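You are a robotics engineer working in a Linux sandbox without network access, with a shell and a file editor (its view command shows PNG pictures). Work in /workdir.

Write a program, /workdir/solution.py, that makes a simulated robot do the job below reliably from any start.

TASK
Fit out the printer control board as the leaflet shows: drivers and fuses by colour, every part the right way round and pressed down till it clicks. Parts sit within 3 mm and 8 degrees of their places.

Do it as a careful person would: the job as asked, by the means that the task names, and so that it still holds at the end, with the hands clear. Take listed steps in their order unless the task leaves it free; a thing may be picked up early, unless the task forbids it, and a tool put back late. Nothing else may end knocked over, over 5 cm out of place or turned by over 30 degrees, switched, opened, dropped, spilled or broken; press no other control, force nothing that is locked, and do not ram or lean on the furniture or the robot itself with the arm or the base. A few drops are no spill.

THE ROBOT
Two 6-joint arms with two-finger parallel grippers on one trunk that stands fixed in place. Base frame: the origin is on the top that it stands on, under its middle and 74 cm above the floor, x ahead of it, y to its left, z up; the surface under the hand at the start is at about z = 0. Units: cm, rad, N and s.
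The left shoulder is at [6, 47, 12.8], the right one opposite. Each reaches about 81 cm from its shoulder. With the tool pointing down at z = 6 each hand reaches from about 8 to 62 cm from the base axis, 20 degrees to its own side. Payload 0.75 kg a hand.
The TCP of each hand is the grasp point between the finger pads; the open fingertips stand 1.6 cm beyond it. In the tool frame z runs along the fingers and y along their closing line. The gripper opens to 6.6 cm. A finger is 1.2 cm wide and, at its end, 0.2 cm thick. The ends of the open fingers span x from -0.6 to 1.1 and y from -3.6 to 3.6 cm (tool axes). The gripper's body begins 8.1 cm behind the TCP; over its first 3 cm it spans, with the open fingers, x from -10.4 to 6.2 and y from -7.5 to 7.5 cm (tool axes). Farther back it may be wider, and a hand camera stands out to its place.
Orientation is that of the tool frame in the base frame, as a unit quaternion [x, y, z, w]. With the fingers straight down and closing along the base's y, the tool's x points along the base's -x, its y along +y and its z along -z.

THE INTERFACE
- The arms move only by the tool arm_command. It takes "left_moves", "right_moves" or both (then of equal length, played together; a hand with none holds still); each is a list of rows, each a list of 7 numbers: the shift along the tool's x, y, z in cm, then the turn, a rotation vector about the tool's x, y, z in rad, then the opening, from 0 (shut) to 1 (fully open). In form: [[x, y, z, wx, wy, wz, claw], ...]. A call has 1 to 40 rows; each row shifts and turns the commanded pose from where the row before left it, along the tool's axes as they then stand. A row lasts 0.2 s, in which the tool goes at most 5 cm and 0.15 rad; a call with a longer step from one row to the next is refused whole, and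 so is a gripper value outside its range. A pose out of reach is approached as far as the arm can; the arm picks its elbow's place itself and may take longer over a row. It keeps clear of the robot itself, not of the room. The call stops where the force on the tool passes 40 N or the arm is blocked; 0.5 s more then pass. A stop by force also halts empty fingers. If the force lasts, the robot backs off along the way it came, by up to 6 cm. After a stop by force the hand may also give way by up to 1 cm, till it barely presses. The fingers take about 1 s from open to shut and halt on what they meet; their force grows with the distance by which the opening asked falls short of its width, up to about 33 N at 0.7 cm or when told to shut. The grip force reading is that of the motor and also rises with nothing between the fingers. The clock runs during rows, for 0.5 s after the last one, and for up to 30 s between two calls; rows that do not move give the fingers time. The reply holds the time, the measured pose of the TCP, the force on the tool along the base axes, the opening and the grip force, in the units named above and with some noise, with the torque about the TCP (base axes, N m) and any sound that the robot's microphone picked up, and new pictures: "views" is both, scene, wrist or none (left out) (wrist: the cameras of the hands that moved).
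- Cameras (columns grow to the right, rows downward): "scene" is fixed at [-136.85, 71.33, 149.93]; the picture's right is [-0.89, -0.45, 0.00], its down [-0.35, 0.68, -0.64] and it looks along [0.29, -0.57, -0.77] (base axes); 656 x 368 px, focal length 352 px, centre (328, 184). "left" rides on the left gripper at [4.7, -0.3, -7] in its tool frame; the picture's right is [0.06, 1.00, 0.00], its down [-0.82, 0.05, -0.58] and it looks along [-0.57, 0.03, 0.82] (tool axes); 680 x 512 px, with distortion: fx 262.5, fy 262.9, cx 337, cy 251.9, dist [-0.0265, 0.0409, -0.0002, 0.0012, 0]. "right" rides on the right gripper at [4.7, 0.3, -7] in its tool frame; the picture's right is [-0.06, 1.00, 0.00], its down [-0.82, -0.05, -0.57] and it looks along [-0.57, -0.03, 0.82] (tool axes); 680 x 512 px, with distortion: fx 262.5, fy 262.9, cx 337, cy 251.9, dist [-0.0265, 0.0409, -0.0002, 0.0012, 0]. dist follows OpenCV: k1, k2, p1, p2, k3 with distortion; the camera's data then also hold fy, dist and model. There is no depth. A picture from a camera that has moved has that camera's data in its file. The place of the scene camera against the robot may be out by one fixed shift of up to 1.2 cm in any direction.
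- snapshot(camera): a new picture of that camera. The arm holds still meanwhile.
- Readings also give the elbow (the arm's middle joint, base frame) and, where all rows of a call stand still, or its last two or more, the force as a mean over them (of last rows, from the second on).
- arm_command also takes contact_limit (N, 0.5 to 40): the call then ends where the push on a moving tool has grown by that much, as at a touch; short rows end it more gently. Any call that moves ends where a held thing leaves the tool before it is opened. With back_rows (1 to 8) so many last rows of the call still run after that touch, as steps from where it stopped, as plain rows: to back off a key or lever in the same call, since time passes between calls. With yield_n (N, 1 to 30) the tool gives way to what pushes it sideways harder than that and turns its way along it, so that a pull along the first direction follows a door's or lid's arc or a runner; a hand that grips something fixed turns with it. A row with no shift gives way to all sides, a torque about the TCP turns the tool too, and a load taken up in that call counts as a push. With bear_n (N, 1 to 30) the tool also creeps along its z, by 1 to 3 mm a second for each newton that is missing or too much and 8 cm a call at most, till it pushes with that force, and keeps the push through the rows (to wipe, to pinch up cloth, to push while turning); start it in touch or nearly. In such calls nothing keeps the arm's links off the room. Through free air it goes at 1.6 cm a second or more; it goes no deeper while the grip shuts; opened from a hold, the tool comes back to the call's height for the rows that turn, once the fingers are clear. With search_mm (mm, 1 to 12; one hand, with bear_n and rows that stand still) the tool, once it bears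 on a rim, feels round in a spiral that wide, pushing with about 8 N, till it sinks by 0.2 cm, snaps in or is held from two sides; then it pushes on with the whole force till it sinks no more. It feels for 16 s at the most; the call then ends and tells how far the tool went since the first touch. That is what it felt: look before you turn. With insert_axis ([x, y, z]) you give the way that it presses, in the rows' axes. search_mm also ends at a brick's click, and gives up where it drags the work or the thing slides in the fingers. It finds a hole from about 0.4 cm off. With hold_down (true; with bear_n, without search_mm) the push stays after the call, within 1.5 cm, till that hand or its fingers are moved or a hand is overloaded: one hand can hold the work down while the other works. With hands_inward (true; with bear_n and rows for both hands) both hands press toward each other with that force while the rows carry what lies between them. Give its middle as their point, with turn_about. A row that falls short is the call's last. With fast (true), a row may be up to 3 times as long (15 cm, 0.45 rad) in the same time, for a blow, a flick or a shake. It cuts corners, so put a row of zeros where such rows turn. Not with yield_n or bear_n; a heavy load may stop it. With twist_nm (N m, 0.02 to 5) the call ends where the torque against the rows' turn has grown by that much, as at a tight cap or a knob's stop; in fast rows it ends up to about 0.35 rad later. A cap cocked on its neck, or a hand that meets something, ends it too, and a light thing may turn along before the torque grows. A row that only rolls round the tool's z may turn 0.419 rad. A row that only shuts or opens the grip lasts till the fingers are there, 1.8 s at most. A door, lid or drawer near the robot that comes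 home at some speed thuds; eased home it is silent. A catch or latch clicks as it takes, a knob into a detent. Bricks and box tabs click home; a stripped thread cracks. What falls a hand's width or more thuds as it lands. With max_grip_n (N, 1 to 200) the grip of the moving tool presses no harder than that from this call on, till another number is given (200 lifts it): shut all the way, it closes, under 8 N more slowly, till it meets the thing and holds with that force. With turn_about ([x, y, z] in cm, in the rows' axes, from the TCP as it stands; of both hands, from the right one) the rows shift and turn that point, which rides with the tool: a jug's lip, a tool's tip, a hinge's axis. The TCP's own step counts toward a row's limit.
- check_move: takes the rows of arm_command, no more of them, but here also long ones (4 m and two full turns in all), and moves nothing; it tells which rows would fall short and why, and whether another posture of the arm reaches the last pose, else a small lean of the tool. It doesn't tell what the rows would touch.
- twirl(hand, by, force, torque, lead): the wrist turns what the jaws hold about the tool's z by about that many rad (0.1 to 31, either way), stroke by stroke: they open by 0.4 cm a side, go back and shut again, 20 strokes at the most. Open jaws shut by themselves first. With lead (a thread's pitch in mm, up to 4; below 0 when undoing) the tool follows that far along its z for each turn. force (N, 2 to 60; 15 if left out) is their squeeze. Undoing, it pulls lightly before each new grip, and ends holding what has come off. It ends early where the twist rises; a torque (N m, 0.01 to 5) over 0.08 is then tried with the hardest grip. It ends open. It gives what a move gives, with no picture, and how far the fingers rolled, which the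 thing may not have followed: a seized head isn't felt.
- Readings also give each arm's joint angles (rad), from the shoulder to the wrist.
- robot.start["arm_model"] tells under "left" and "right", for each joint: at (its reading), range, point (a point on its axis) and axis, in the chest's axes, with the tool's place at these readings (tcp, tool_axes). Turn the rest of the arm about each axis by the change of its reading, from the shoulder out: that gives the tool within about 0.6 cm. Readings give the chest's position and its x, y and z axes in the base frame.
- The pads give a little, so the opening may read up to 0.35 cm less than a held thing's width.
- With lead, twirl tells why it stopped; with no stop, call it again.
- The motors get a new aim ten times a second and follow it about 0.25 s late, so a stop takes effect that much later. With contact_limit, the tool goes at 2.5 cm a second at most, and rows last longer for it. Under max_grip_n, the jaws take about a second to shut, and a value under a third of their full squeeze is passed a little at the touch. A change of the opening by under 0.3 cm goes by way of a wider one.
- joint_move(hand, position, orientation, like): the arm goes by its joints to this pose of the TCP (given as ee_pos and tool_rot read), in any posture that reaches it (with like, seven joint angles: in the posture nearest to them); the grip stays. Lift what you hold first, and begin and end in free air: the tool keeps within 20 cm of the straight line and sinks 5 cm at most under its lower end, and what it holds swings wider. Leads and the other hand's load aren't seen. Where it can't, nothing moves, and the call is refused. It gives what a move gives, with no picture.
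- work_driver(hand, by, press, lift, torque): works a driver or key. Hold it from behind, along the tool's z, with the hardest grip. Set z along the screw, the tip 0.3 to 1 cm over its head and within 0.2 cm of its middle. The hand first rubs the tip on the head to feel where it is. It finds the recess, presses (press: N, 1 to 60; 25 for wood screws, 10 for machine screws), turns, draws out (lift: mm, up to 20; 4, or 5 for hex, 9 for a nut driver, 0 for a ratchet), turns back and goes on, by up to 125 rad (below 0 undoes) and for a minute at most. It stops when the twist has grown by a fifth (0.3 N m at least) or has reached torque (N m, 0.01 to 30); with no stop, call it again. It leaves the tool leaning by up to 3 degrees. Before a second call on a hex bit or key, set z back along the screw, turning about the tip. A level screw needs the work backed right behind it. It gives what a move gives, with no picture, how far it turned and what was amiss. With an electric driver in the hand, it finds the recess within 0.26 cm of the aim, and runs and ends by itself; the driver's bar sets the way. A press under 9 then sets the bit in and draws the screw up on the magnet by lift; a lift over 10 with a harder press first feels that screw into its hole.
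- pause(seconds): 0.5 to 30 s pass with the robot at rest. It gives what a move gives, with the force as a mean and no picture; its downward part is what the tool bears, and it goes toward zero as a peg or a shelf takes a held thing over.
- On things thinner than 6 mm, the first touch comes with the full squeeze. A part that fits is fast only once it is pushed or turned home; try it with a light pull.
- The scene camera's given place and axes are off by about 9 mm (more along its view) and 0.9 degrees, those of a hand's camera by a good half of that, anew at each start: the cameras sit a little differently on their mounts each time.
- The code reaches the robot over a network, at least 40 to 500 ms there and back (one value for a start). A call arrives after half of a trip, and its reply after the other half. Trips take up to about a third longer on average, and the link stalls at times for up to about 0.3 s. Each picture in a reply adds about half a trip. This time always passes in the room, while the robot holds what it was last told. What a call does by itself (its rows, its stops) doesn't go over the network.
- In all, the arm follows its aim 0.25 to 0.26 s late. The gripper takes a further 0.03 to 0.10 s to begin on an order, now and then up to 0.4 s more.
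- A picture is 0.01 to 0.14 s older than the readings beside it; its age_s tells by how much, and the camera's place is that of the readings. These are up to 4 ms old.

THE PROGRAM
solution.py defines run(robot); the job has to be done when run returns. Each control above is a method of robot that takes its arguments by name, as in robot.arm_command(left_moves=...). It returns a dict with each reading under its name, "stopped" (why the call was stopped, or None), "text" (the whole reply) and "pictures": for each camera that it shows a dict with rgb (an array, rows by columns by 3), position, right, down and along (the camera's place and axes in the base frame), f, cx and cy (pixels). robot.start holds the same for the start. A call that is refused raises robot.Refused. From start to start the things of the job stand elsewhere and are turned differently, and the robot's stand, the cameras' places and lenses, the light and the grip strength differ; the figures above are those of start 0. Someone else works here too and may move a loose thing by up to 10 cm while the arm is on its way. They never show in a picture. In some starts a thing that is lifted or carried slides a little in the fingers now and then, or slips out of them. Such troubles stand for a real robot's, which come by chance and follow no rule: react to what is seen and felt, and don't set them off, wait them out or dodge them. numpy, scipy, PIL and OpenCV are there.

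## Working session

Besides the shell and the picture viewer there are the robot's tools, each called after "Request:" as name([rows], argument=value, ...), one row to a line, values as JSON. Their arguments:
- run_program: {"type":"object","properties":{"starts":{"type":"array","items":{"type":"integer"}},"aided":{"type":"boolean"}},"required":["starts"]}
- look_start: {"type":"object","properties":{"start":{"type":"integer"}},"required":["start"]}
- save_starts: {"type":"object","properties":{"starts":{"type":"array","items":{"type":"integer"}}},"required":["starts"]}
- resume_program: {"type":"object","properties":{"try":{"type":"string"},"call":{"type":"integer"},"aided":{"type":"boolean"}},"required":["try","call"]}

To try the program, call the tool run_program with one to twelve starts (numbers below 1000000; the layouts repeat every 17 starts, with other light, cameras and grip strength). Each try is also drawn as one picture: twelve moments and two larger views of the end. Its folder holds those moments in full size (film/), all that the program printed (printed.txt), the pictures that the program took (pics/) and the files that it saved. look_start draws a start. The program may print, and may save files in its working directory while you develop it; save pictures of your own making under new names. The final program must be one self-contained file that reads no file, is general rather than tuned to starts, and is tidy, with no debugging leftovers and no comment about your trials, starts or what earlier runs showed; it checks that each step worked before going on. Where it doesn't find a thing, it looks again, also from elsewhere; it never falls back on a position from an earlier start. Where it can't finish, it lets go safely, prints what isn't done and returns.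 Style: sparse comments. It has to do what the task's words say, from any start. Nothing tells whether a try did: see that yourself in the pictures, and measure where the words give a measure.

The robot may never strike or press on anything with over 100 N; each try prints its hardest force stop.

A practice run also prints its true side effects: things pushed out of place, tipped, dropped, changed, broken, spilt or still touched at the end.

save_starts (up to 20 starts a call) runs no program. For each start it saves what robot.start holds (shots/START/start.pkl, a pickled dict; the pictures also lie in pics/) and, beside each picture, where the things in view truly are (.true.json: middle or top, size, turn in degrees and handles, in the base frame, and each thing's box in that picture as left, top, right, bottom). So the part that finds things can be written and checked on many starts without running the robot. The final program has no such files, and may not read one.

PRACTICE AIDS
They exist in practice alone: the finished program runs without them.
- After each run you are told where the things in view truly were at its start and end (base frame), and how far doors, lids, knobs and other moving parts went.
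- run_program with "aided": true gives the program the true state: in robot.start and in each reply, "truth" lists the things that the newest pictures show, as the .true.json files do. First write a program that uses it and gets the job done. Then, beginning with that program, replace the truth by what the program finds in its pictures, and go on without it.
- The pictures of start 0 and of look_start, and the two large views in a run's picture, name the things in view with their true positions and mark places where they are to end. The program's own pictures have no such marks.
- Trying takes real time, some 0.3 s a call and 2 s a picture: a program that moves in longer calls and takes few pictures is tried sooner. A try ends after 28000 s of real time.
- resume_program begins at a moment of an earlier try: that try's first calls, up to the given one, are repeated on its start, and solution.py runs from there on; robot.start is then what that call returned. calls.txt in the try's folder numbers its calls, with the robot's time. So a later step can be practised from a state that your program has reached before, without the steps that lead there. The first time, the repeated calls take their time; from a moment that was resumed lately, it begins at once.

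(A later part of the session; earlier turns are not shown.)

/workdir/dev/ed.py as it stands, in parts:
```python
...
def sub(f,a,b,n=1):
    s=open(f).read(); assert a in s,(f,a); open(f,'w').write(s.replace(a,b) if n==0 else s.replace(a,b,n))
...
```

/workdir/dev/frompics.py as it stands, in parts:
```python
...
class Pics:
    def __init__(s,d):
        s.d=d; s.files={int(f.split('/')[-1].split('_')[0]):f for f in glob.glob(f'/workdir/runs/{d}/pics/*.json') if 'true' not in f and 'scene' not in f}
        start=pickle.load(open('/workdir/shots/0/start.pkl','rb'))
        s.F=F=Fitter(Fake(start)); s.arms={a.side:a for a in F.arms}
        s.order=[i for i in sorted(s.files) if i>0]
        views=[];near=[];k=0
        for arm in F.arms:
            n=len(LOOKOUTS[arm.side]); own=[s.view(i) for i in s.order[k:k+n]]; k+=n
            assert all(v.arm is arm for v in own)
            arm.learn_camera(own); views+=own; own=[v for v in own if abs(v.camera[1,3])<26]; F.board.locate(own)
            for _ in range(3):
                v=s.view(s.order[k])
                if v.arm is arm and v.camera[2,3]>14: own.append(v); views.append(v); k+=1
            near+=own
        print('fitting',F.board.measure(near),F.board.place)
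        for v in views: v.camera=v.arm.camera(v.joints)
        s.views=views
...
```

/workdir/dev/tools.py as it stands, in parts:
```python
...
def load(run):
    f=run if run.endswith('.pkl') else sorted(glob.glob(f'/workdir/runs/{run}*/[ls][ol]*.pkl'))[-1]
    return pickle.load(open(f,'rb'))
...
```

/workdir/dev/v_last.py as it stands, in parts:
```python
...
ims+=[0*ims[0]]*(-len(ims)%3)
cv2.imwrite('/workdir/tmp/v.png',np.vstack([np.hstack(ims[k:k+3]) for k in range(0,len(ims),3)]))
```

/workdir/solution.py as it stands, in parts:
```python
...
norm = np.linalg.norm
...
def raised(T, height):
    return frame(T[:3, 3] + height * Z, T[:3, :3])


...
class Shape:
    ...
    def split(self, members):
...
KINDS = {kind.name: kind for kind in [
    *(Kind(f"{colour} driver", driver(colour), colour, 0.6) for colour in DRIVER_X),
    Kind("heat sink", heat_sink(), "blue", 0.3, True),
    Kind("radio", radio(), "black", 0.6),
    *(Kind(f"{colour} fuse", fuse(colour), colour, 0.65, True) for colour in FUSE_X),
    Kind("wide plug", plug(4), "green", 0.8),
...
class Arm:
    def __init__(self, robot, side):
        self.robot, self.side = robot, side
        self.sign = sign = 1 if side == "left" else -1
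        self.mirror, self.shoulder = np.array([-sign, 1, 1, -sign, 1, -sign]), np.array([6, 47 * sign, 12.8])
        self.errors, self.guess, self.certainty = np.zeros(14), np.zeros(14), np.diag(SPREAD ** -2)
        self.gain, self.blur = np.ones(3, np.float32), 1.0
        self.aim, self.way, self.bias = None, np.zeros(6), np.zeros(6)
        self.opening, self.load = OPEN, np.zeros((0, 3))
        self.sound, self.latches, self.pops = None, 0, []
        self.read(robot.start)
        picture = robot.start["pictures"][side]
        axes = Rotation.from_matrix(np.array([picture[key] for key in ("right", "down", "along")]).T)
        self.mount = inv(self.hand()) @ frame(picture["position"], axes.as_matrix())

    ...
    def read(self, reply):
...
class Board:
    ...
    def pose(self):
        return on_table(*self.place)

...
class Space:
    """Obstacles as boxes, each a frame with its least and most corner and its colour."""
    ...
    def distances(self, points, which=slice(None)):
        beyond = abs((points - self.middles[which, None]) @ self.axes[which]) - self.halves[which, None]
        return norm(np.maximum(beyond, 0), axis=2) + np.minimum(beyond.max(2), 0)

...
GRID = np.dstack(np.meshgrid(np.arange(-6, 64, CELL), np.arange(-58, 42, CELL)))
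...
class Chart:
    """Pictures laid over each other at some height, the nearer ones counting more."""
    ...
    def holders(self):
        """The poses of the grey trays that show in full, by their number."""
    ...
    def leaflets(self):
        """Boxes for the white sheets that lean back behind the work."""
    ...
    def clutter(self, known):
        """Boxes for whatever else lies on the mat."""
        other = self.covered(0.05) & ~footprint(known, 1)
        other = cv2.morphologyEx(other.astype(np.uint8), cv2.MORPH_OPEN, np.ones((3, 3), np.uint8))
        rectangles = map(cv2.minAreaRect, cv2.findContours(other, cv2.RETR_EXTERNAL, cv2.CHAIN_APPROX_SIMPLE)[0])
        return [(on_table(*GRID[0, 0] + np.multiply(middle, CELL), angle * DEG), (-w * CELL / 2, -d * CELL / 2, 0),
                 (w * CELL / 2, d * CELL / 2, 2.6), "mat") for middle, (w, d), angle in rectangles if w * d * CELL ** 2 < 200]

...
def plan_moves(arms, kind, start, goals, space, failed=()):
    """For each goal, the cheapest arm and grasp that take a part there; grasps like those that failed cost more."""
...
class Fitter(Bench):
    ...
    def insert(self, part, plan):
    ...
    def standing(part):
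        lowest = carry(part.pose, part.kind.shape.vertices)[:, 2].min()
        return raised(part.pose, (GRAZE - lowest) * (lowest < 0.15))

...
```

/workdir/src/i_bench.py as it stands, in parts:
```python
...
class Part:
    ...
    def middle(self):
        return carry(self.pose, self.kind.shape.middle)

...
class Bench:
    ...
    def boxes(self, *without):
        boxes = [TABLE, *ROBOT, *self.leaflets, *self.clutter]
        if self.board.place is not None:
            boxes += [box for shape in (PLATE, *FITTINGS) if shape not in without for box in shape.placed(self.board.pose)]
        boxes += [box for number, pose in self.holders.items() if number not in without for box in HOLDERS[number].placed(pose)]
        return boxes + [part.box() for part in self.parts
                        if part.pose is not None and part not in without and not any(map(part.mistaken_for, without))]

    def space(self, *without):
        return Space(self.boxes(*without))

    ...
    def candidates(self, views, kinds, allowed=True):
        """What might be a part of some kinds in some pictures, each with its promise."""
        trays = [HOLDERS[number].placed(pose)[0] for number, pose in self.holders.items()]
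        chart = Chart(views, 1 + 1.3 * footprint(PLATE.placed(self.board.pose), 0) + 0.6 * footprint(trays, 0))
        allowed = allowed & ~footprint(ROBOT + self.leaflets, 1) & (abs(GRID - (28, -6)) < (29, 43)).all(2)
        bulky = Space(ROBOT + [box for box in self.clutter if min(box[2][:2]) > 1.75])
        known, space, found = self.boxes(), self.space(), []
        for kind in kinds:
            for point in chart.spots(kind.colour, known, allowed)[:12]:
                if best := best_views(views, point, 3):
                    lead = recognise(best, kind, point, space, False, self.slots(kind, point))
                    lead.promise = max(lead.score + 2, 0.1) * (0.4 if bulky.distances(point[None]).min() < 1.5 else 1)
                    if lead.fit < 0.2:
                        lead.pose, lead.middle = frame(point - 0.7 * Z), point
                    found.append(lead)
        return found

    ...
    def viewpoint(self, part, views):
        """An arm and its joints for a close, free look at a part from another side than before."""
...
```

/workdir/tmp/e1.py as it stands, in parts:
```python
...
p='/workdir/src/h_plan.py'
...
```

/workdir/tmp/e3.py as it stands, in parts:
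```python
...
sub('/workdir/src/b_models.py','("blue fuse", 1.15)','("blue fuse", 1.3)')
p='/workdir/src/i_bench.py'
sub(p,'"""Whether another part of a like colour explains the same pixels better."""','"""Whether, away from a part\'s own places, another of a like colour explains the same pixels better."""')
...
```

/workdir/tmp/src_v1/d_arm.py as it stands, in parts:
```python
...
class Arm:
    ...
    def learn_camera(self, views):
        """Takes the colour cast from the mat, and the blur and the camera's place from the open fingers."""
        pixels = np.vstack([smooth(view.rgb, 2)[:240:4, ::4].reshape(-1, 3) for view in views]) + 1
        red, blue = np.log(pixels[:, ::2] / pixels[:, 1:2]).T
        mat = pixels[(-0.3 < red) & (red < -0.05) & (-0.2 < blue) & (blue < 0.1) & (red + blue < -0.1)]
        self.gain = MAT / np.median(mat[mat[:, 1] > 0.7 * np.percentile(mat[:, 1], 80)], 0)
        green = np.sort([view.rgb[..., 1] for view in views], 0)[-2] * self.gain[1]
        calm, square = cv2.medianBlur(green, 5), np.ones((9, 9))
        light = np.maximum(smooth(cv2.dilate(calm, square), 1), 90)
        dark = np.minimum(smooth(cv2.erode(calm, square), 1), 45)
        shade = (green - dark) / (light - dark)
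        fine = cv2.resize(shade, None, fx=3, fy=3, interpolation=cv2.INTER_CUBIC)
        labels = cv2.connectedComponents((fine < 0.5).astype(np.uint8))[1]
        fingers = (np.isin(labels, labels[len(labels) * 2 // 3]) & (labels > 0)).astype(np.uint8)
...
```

View /workdir/runs/045_start106/film.png

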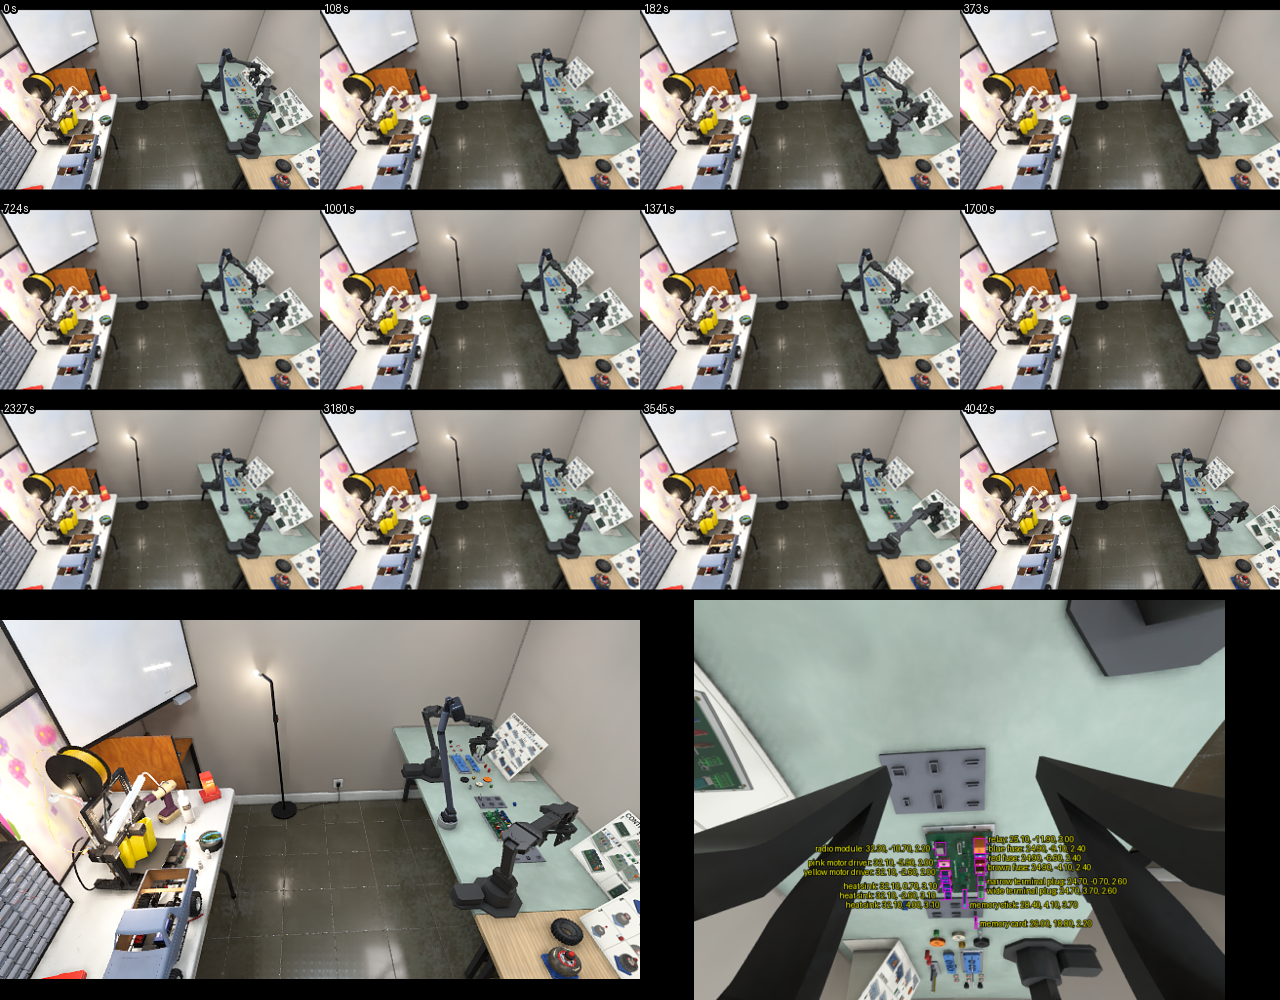

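```bash
cd /workdir && cat > tmp/e5.py <<'E'
from ed import *
sub('/workdir/src/d_arm.py','''        red, blue = np.log(pixels[:, ::2] / pixels[:, 1:2]).T
        mat = pixels[(-0.3 < red) & (red < -0.05) & (-0.2 < blue) & (blue < 0.1) & (red + blue < -0.1)]
''','''        tints = np.log(pixels[:, ::2] / pixels[:, 1:2])
        common = np.median(tints[pixels[:, 1] > np.percentile(pixels[:, 1], 35)], 0)
        mat = pixels[(abs(tints - common) < 0.05).all(1)]
''')
sub('/workdir/src/i_bench.py','(abs(GRID - (28, -6)) < (29, 43)).all(2)','(((-4.3, -49) < GRID) & (GRID < (57, 37))).all(2)')
E
./py tmp/e5.py && ./py dev/build.py && ./py dev/lint.py && cp solution.py tmp/final_v3.py
cat > tmp/ta.py <<'E'
import sys; sys.path.insert(0,'/workdir/dev')
from frompics import *
P=Pics('045_start106'); F=P.F; ch=Chart(P.views,0.6); F.holders=ch.holders(); F.leaflets=ch.leaflets(); F.clutter=ch.clutter(F.boxes()[1:])
print({h:T[:2,3] for h,T in F.holders.items()},[(b[0][:2,3],round(b[1][1]),round(b[2][1])) for b in F.leaflets],flush=True)
print([(l.middle[:2],round(l.promise)) for l in F.candidates(P.views,[KINDS['heat sink']]) if l.promise>3])
E
cat > tmp/tb.py <<'E'
import sys; sys.path.insert(0,'/workdir/dev')
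from frompics import *
F,vs=pickle.load(open('/workdir/tmp/045_start108.pkl','rb')); p=[p for p in F.parts if p.name=='blue fuse'][0]
l=max(F.candidates(vs,[p.kind],norm(GRID-(4,-16),axis=2)<15),key=lambda l:l.promise); print(l.middle,l.promise); p.pose=l.pose
F.clutter=[b for b in F.clutter if Space([b]).distances(p.middle[None]).min()>0.3]
print(F.viewpoint(p,[])[1],[x.cost for x in plan_moves(F.arms,p.kind,F.standing(p),[F.board.pose@p.seat@t for t in p.kind.turns]+[raised(F.standing(p),1)],F.space(p))])
E
(timeout 40 ./py tmp/ta.py > tmp/r0.txt 2>&1 & timeout 40 ./py tmp/tb.py > tmp/r1.txt 2>&1; wait); cat tmp/r0.txt tmp/r1.txt
for r in 027 028 029 030 031 032 033 034 035 036 040; do echo $r $(ls -d runs/${r}_* | wc -l) $(cat runs/${r}_*/printed.txt 2>/dev/null | grep "^calls" | awk '{printf "%s/%s ",$2,$6}'); done
```

```text
unused {'run'}
attrs? {'append', 'update'}
lines 2249 longest 132
fitting 6 [28.85 -3.56 -1.57]
{0: array([31.87, 15.76]), 1: array([ 31.75, -23.35])} [(array([49.91,  0.  ]), -34, 8), (array([51.5,  0. ]), 34, 42)]
[(array([44.52, 12.87]), 10), (array([43.49, 21.72]), 11), (array([ 11.62, -21.65]), 10), (array([16.72, -8.16]), 10)]
[ -2.01 -19.48   0.54] 7.337442386562574
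[ 1.68 -0.06  2.3   0.3   0.91 -1.66] [np.float64(5.397245414773074), np.float64(5.485219068286154), np.float64(2.6304813817099832)]
027 1 42/76
028 1 43/70
029 1 27/66
030 8 607/2248 1054/5002 614/2424 538/1946 886/4142 558/2137 485/1810 557/1960
031 10 142/1254 121/1107 128/1118 225/1306 126/1104 253/1304 133/1244 214/1300 128/1167 147/1214
032 6 78/516 120/654 80/521 88/596 93/569 91/539
033 9 563/1883 728/2460 292/1401 737/2809 1051/2972 576/1943 412/1940 723/2600 622/2103
034 1 72/75
035 0
036 1 343/600
040 10 553/2073 485/1912 601/2084 585/2338 553/1974 606/2306 505/1792 607/2062 517/1815 490/1935
ls: cannot access 'runs/035_*': No such file or directory
```

Request:
run_program(starts=[113,114,115,116])

```text
start 113: the program ran to its end; ended at 1146 s after 432 calls; force stops 0; side effects: none; picture: runs/046_start113/film.png
truly, at the start (base frame, cm): purple motor driver middle [25.9, 17.2, 1.2], turned -92.0 degrees; red motor driver middle [40.2, 9.8, 0.6], turned 123.0 degrees; yellow motor driver middle [26.2, 24.6, 0.6], turned 176.0 degrees; pink motor driver middle [25.7, 12.4, 1.2], turned -92.0 degrees; wide terminal plug middle [31.0, -18.4, 0.7], turned -6.0 degrees; narrow terminal plug middle [34.7, -2.1, 1.2], turned -13.0 degrees; relay middle [37.5, -5.8, 1.5], turned 48.0 degrees; heat sink middle [42.2, -21.6, 0.8], turned -65.0 degrees; heat sink middle [35.3, -26.8, 0.8], turned -175.0 degrees; driver holder middle [26.2, 14.8, 0.9], turned -92.0 degrees; fuse holder middle [24.3, -25.4, 0.7], turned -93.0 degrees; retaining cap middle [33.2, 30.5, 0.8], turned -90.0 degrees; idler gear middle [26.4, 32.5, 0.8], turned -90.0 degrees; leaflet middle [56.4, -7.8, 13.3], turned -94.0 degrees; drive yoke middle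 [19.7, 29.8, 1.2], turned -90.0 degrees; spur gear middle [33.7, 37.5, 0.6], turned -90.0 degrees
truly, at the end (base frame, cm): red motor driver middle [27.1, 0.7, 2.0], turned -90.0 degrees; yellow motor driver middle [27.1, -2.6, 2.0], turned -90.0 degrees; pink motor driver middle [27.1, -5.9, 2.0], turned -90.0 degrees; brown fuse middle [19.9, -4.1, 2.4], turned 90.0 degrees; red fuse middle [19.9, -6.6, 2.4], turned -90.0 degrees; blue fuse middle [19.9, -9.1, 2.4], turned 90.0 degrees; wide terminal plug middle [19.7, 3.7, 2.6], turned -90.0 degrees; narrow terminal plug middle [19.7, -0.7, 2.6], turned -91.0 degrees; relay middle [20.1, -11.9, 2.9], turned 90.0 degrees; radio module middle [27.3, -10.7, 2.2], turned -90.0 degrees; memory card middle [23.7, -10.4, 3.0], turned -90.0 degrees; memory stick middle [23.4, 4.1, 3.8], turned -90.0 degrees; heat sink middle [27.1, 4.0, 3.1], turned 90.0 degrees; heat sink middle [27.1, 0.7, 3.1], turned -90.0 degrees; heat sink middle [27.1, -2.6, 3.1], turned 90.0 degrees; heat sink middle [27.1, -5.9, 3.1], turned 90.0 degrees

start 114: the program ran to its end; ended at 1426 s after 515 calls; force stops 0; side effects: none; picture: runs/046_start114/film.png
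truly, at the start (base frame, cm): purple motor driver middle [28.1, 21.0, 1.2], turned -117.0 degrees; red motor driver middle [42.5, 5.3, 0.6], turned 94.0 degrees; yellow motor driver middle [35.2, 15.0, 0.9], turned -100.0 degrees; pink motor driver middle [20.5, 13.9, 0.6], turned 27.0 degrees; brown fuse middle [26.4, -32.3, 0.3], turned 128.0 degrees; wide terminal plug middle [41.2, -8.5, 1.2], turned 86.0 degrees; radio module middle [24.3, -7.6, 1.5], turned -55.0 degrees; memory card middle [23.5, 23.5, 2.2], turned -117.0 degrees; memory stick middle [21.1, 18.7, 2.9], turned -117.0 degrees; heat sink middle [42.9, 10.2, 0.8], turned -88.0 degrees; heat sink middle [35.9, -3.8, 0.8], turned -98.0 degrees; heat sink middle [39.5, -14.3, 0.8], turned 75.0 degrees; heat sink middle [35.2, 4.1, 0.8], turned 156.0 degrees; fuse holder middle [26.7, -23.3, 0.7], turned -90.0 degrees; driver holder middle [27.4, 18.7, 0.9], turned -117.0 degrees; leaflet middle [55.9, 4.0, 13.3], turned -89.0 degrees
truly, at the end (base frame, cm): purple motor driver middle [27.1, 4.0, 2.0], turned -90.0 degrees; red motor driver middle [27.1, 0.7, 2.0], turned -90.0 degrees; yellow motor driver middle [27.1, -2.6, 2.0], turned -90.0 degrees; pink motor driver middle [27.1, -5.9, 2.0], turned -90.0 degrees; brown fuse middle [19.9, -4.1, 2.4], turned 90.0 degrees; red fuse middle [19.9, -6.6, 2.4], turned 90.0 degrees; blue fuse middle [20.0, -9.1, 2.4], turned -90.0 degrees; wide terminal plug middle [19.7, 3.7, 2.7], turned -90.0 degrees; narrow terminal plug middle [19.7, -0.7, 2.6], turned -90.0 degrees; relay middle [20.1, -11.9, 3.0], turned 90.0 degrees; radio module middle [27.3, -10.7, 2.2], turned -90.0 degrees; memory card middle [23.7, -10.4, 3.0], turned -90.0 degrees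; memory stick middle [23.4, 4.1, 3.8], turned -89.0 degrees; heat sink middle [27.1, -2.6, 3.1], turned -90.0 degrees; heat sink middle [27.1, 4.0, 3.1], turned -90.0 degrees; heat sink middle [27.1, -5.9, 3.1], turned 90.0 degrees

start 115: the program ran to its end; ended at 1259 s after 439 calls; force stops 0; side effects: none; picture: runs/046_start115/film.png
truly, at the start (base frame, cm): purple motor driver middle [32.5, 21.1, 0.6], turned 66.0 degrees; red motor driver middle [27.3, 17.4, 0.6], turned -136.0 degrees; yellow motor driver middle [45.5, 21.8, 0.6], turned 100.0 degrees; pink motor driver middle [32.2, 12.9, 0.6], turned -88.0 degrees; red fuse middle [24.6, -32.6, 0.3], turned 46.0 degrees; wide terminal plug middle [37.7, -16.1, 1.2], turned 13.0 degrees; relay middle [34.0, -35.7, 1.5], turned -109.0 degrees; radio module middle [21.4, -22.3, 1.4], turned -67.0 degrees; heat sink middle [34.0, -8.2, 0.8], turned -58.0 degrees; heat sink middle [40.4, 4.2, 0.8], turned 58.0 degrees; heat sink middle [43.4, -1.6, 0.8], turned 117.0 degrees; fuse holder middle [26.7, -23.3, 0.7], turned -90.0 degrees; retaining cap middle [33.2, 30.5, 0.8], turned -90.0 degrees; driver holder middle [14.2, 18.5, 0.9], turned -68.0 degrees; idler gear middle [26.4, 32.5, 0.8], turned -90.0 degrees; leaflet middle [56.6, -4.7, 13.3], turned -89.0 degrees
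truly, at the end (base frame, cm): purple motor driver middle [27.1, 4.0, 2.0], turned -90.0 degrees; red motor driver middle [27.1, 0.7, 2.0], turned -90.0 degrees; yellow motor driver middle [27.1, -2.6, 2.0], turned -90.0 degrees; pink motor driver middle [27.1, -5.9, 2.0], turned -90.0 degrees; brown fuse middle [19.8, -4.1, 2.4], turned 90.0 degrees; red fuse middle [19.9, -6.6, 2.5], turned 90.0 degrees; blue fuse middle [19.9, -9.1, 2.4], turned -90.0 degrees; wide terminal plug middle [19.7, 3.7, 2.6], turned -90.0 degrees; narrow terminal plug middle [19.7, -0.7, 2.6], turned -90.0 degrees; relay middle [20.1, -11.9, 3.0], turned -90.0 degrees; radio module middle [27.3, -10.7, 2.2], turned -91.0 degrees; memory card middle [23.7, -10.4, 3.0], turned -90.0 degrees; memory stick middle [23.4, 4.1, 3.7], turned -90.0 degrees; heat sink middle [27.1, -5.9, 3.1], turned -90.0 degrees; heat sink middle [27.1, 4.0, 3.1], turned 90.0 degrees; heat sink middle [27.1, -2.6, 3.1], turned 90.0 degrees

start 116: the program ran to its end; ended at 1311 s after 509 calls; force stops 0; side effects: none; picture: runs/046_start116/film.png
truly, at the start (base frame, cm): red motor driver middle [39.9, 9.7, 0.6], turned -22.0 degrees; yellow motor driver middle [23.4, 23.9, 1.2], turned 75.0 degrees; pink motor driver middle [21.1, 10.3, 0.6], turned -76.0 degrees; wide terminal plug middle [39.2, -3.6, 1.2], turned -141.0 degrees; narrow terminal plug middle [38.2, -24.1, 1.2], turned -1.0 degrees; radio module middle [35.4, -30.9, 0.8], turned 27.0 degrees; heat sink middle [34.7, 4.9, 0.8], turned 88.0 degrees; heat sink middle [40.4, -17.1, 0.8], turned -180.0 degrees; driver holder middle [18.4, 18.1, 0.9], turned -60.0 degrees; fuse holder middle [25.4, -21.6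, 0.7], turned -89.0 degrees; retaining cap middle [33.2, 30.5, 0.8], turned -90.0 degrees; leaflet middle [56.1, -2.6, 13.3], turned -94.0 degrees; idler gear middle [26.4, 32.5, 0.8], turned -90.0 degrees; drive yoke middle [19.7, 29.8, 1.2], turned -90.0 degrees; spur gear middle [33.7, 37.5, 0.6], turned -90.0 degrees; small gear middle [25.7, 39.5, 0.8], turned -90.0 degrees
truly, at the end (base frame, cm): red motor driver middle [27.1, 0.7, 2.0], turned -90.0 degrees; yellow motor driver middle [27.1, -2.6, 2.0], turned -90.0 degrees; pink motor driver middle [27.1, -5.9, 2.0], turned -90.0 degrees; brown fuse middle [19.9, -4.1, 2.4], turned 90.0 degrees; red fuse middle [19.9, -6.6, 2.4], turned 89.0 degrees; blue fuse middle [19.9, -9.1, 2.4], turned -90.0 degrees; wide terminal plug middle [19.7, 3.7, 2.6], turned -90.0 degrees; narrow terminal plug middle [19.7, -0.8, 2.6], turned -90.0 degrees; relay middle [20.1, -11.9, 2.9], turned -90.0 degrees; radio module middle [27.3, -10.7, 2.2], turned -91.0 degrees; memory card middle [23.7, -10.4, 3.0], turned -90.0 degrees; memory stick middle [23.4, 4.1, 3.8], turned -90.0 degrees; heat sink middle [27.1, 0.7, 3.1], turned 90.0 degrees; heat sink middle [27.1, -5.9, 3.1], turned 90.0 degrees; heat sink middle [27.1, -2.6, 3.1], turned 90.0 degrees; heat sink middle [27.1, 4.0, 3.1], turned 90.0 degrees
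A step with the yellow driver failed: stopped in row 4 (left hand): the held thing left the tool; the commanded pose is now the measured one
```

```bash
cd /workdir && cmp solution.py tmp/final_v3.py && cmp solution.py runs/046_start113/solution.py && grep -c "DEV\|truth" solution.py; cat > tmp/end.py <<'E'
import glob,json,cv2,numpy as np
cols=[]
for n in (107,108,109,110,111,112,113,114,115,116):
    d=glob.glob(f'runs/04[56]_start{n}')[0]; film=cv2.imread(d+'/film.png')
    first,last=(cv2.imread(f) for f in (sorted(glob.glob(d+'/film/*.png'))[k] for k in(0,-1)))
    cut=lambda im:cv2.resize(im[:,im.shape[1]*45//100:],(330,330),interpolation=cv2.INTER_AREA)
    p=np.array([32.1 if n in(107,108) else 27.1,-4.5 if n==108 else 0.5,2.6]); c=np.zeros((330,330,3),np.uint8)
    for f in sorted(glob.glob(d+'/pics/*.json'),key=lambda f:-int(f.split('/')[-1].split('_')[0]))[:14]:
        j=json.load(open(f)); q=np.array([j['right'],j['down'],j['along']])@(p-j['position']); u=q[:2]/q[2]*j['f']+(j['cx'],j['cy'])
        if 2<q[2]<17 and 60<u[0]<620 and 60<u[1]<235:
            k=165/(5/q[2]*j['f']); c=cv2.warpAffine(cv2.imread(f[:-4]+'png'),np.array([[k,0,165-k*u[0]],[0,k,165-k*u[1]]]),(330,330),flags=cv2.INTER_CUBIC); break
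    t=np.hstack([cut(first),cut(last),c]); cv2.putText(t,str(n),(3,28),0,1,(0,255,255),2); cols.append(t)
cv2.imwrite('tmp/v.png',np.vstack([np.hstack(cols[k:k+2]) for k in range(0,10,2)]))
E
./py tmp/end.py
```

```text
0
```

View /workdir/tmp/v.png

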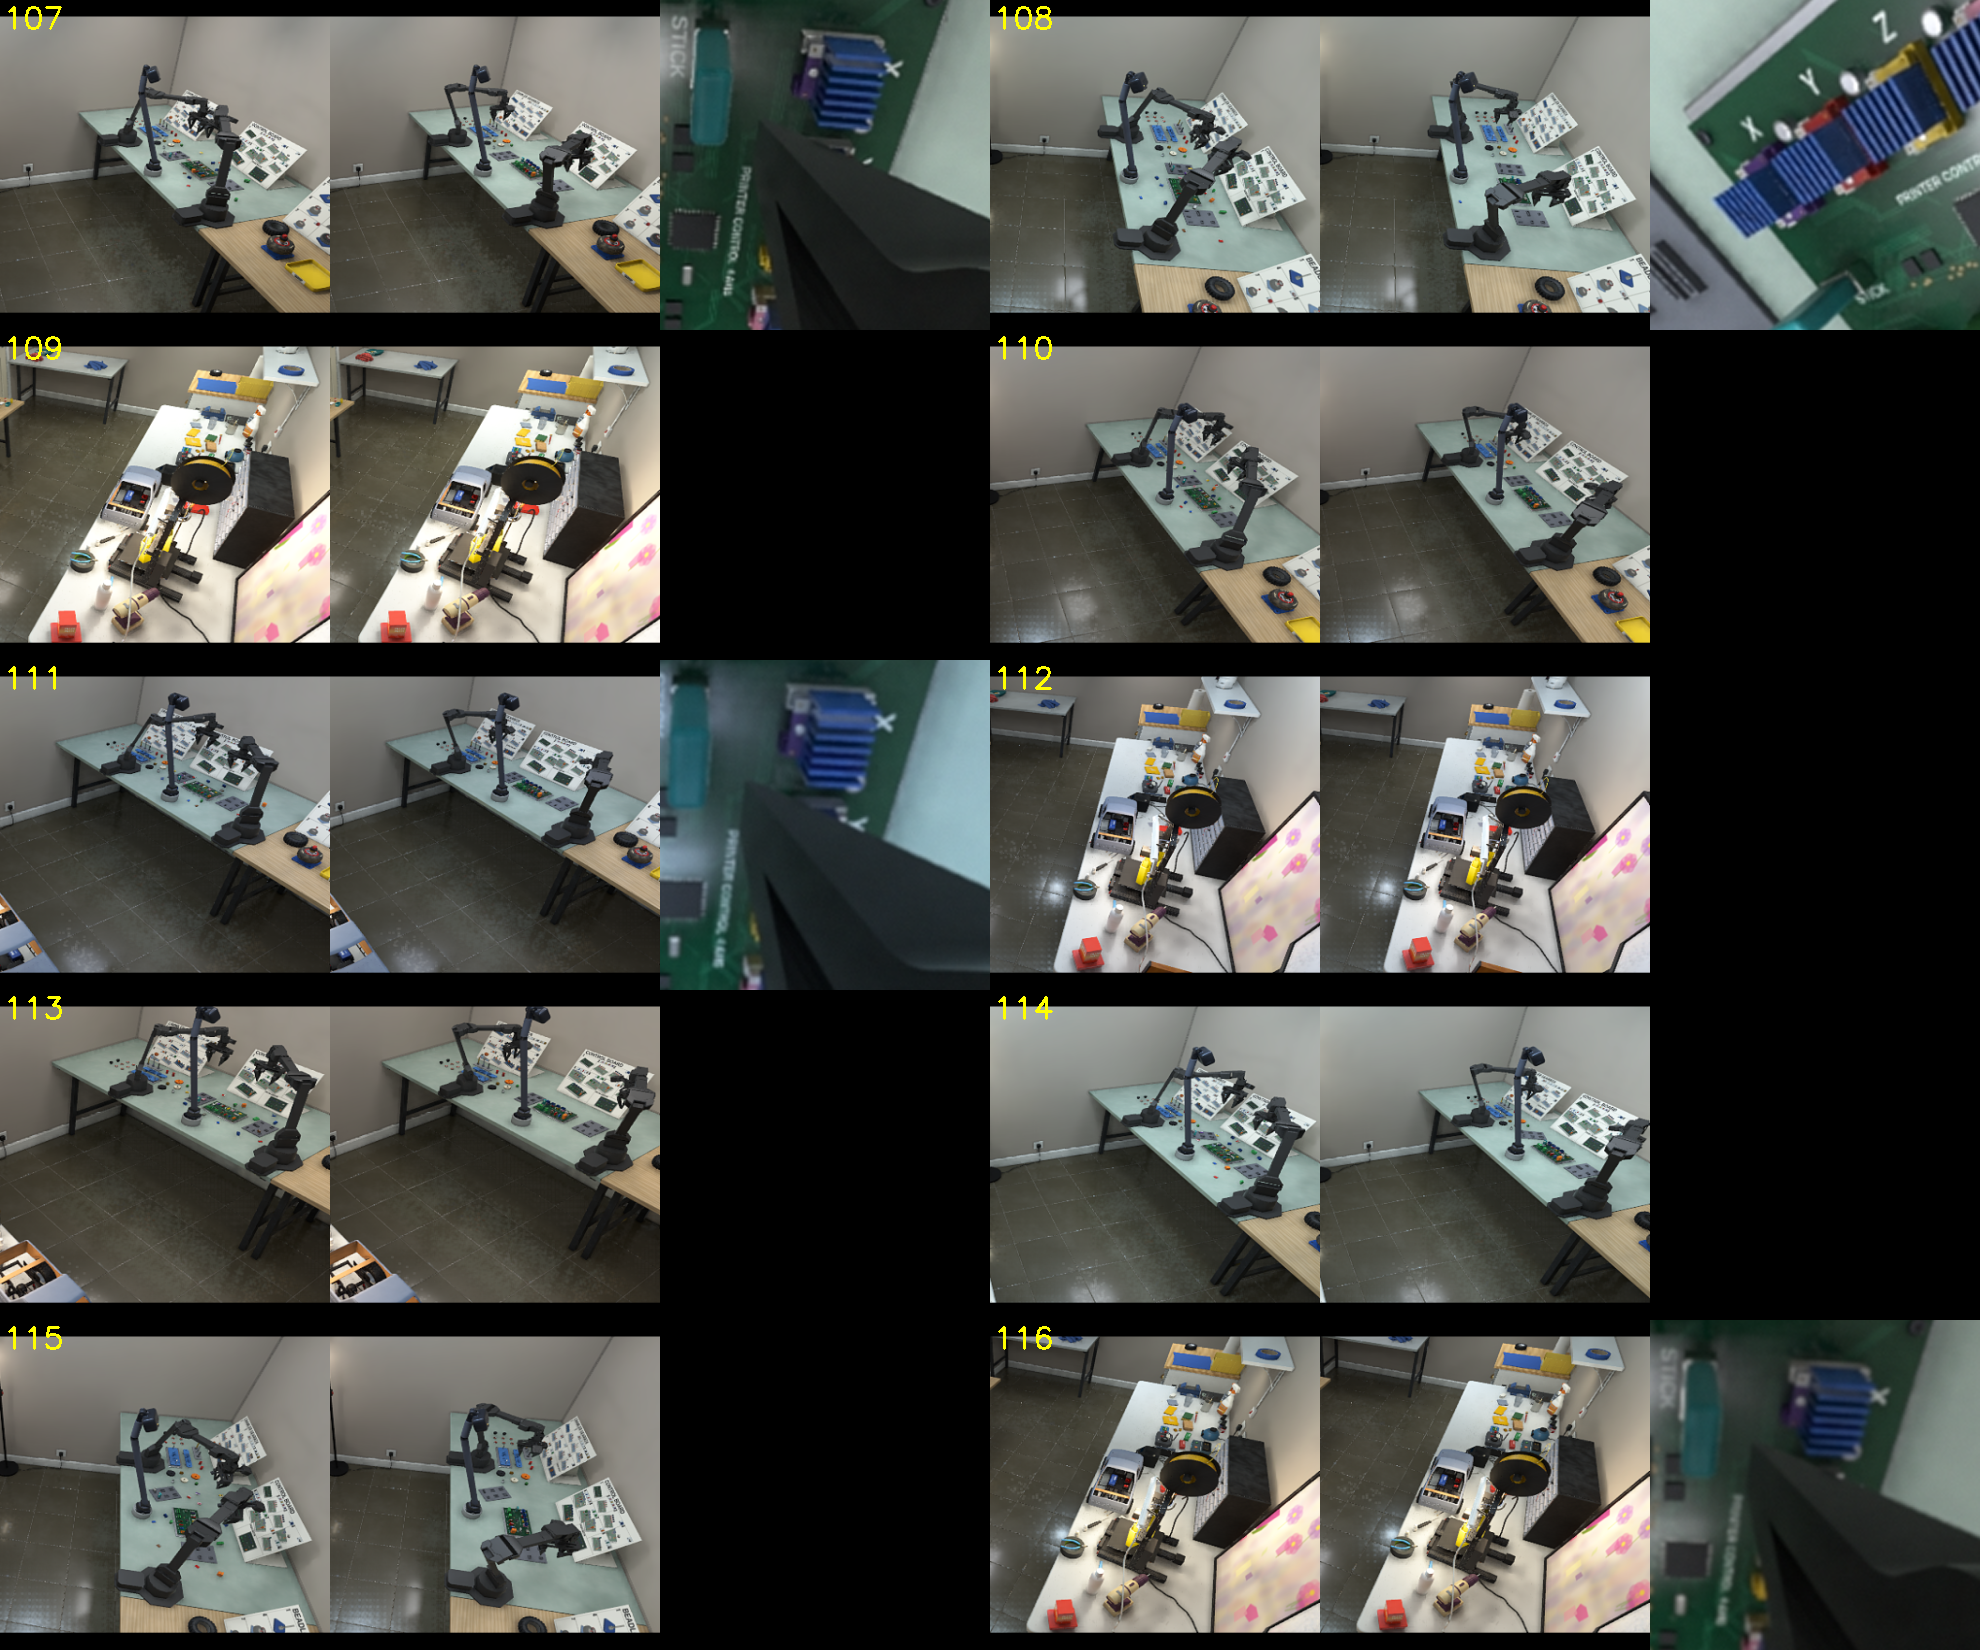

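```bash
cd /workdir; cmp solution.py tmp/final_v3.py && echo same; python -c "import ast;ast.parse(open('solution.py').read());print('ok')"; ls runs/046_start114 runs/046_start115
```

```text
same
ok
runs/046_start114:
calls.txt
film
film.png
pics
printed.txt
solution.py

runs/046_start115:
calls.txt
film
film.png
pics
printed.txt
solution.py
```

View /workdir/runs/046_start114/film.png

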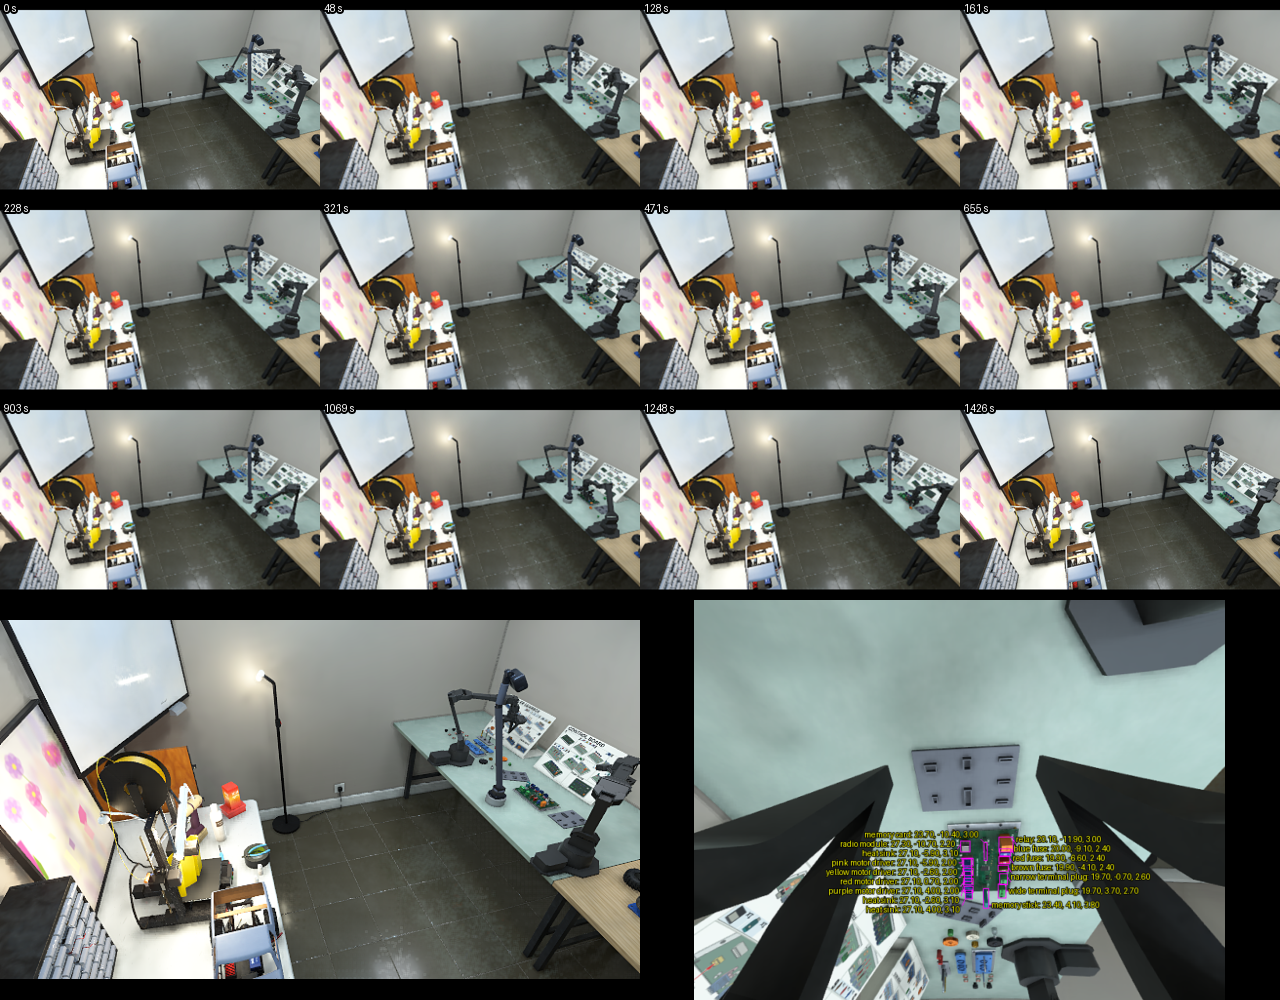

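View /workdir/runs/046_start115/film.png

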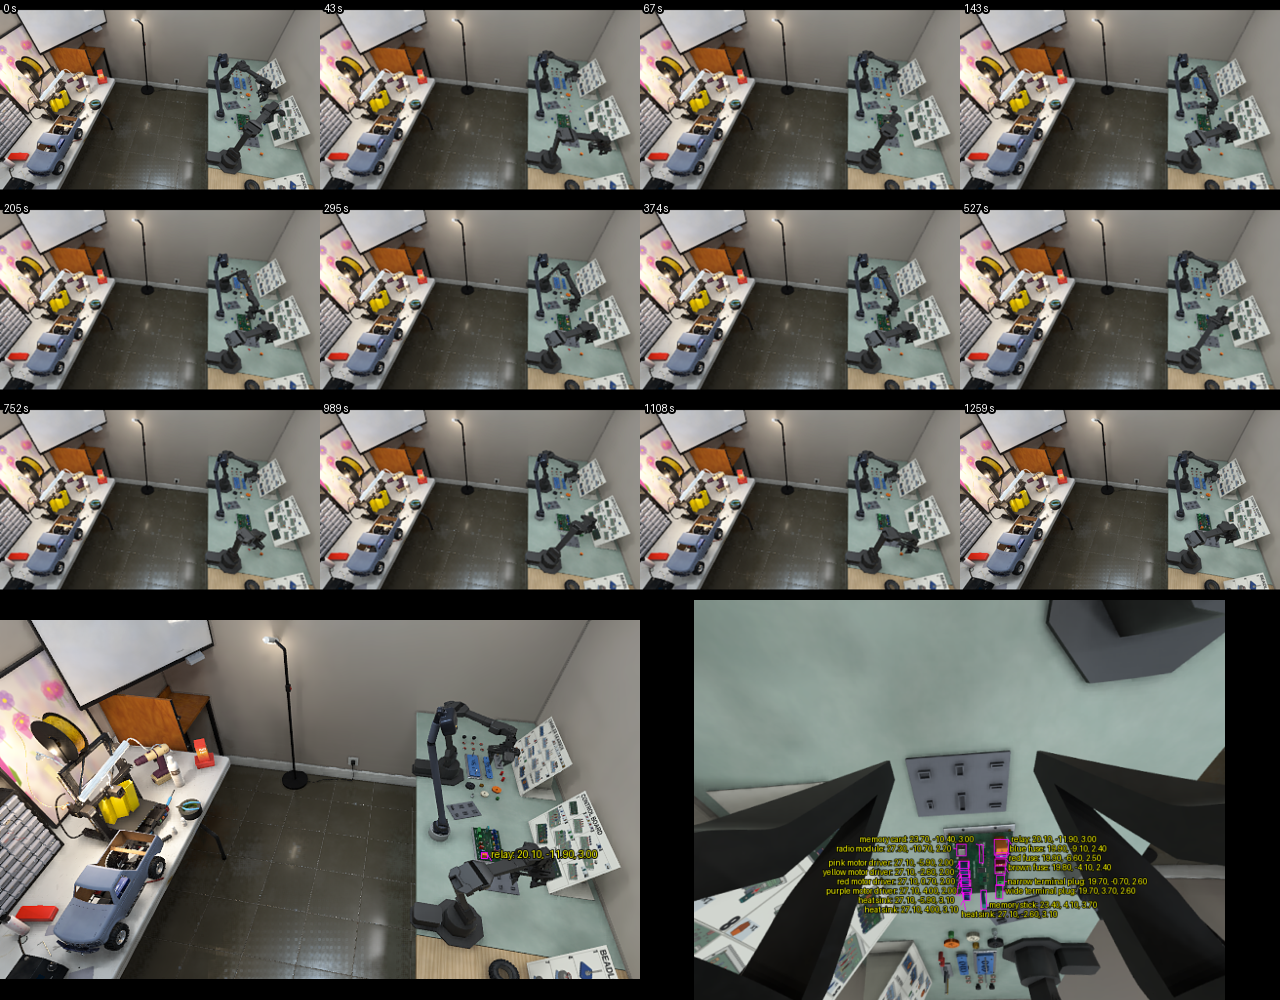

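```bash
cd /workdir; timeout 40 python -c "
import glob
from PIL import Image
rows=[]
W=Image.new('RGB',(680*3,512*2))
for r,s in enumerate((114,115)):
    f=sorted(glob.glob(f'runs/046_start{s}/pics/*right.png')+glob.glob(f'runs/046_start{s}/pics/*right.jpg')+glob.glob(f'runs/046_start{s}/pics/*left.png'),key=lambda p:int(p.split('/')[-1].split('_')[0]))
    print(len(f),f[-3:])
    for c,p in enumerate((f[-6],f[-3],f[-1])):
        W.paste(Image.open(p).convert('RGB'),(680*c,512*r))
W.save('tmp/last_close.png')
"; tail -n 3 runs/046_start114/printed.txt runs/046_start115/printed.txt
```

```text
158 ['runs/046_start114/pics/558_left.png', 'runs/046_start114/pics/559_left.png', 'runs/046_start114/pics/568_left.png']
147 ['runs/046_start115/pics/478_left.png', 'runs/046_start115/pics/480_left.png', 'runs/046_start115/pics/491_left.png']
==> runs/046_start114/printed.txt <==

==> runs/046_start115/printed.txt <==
```

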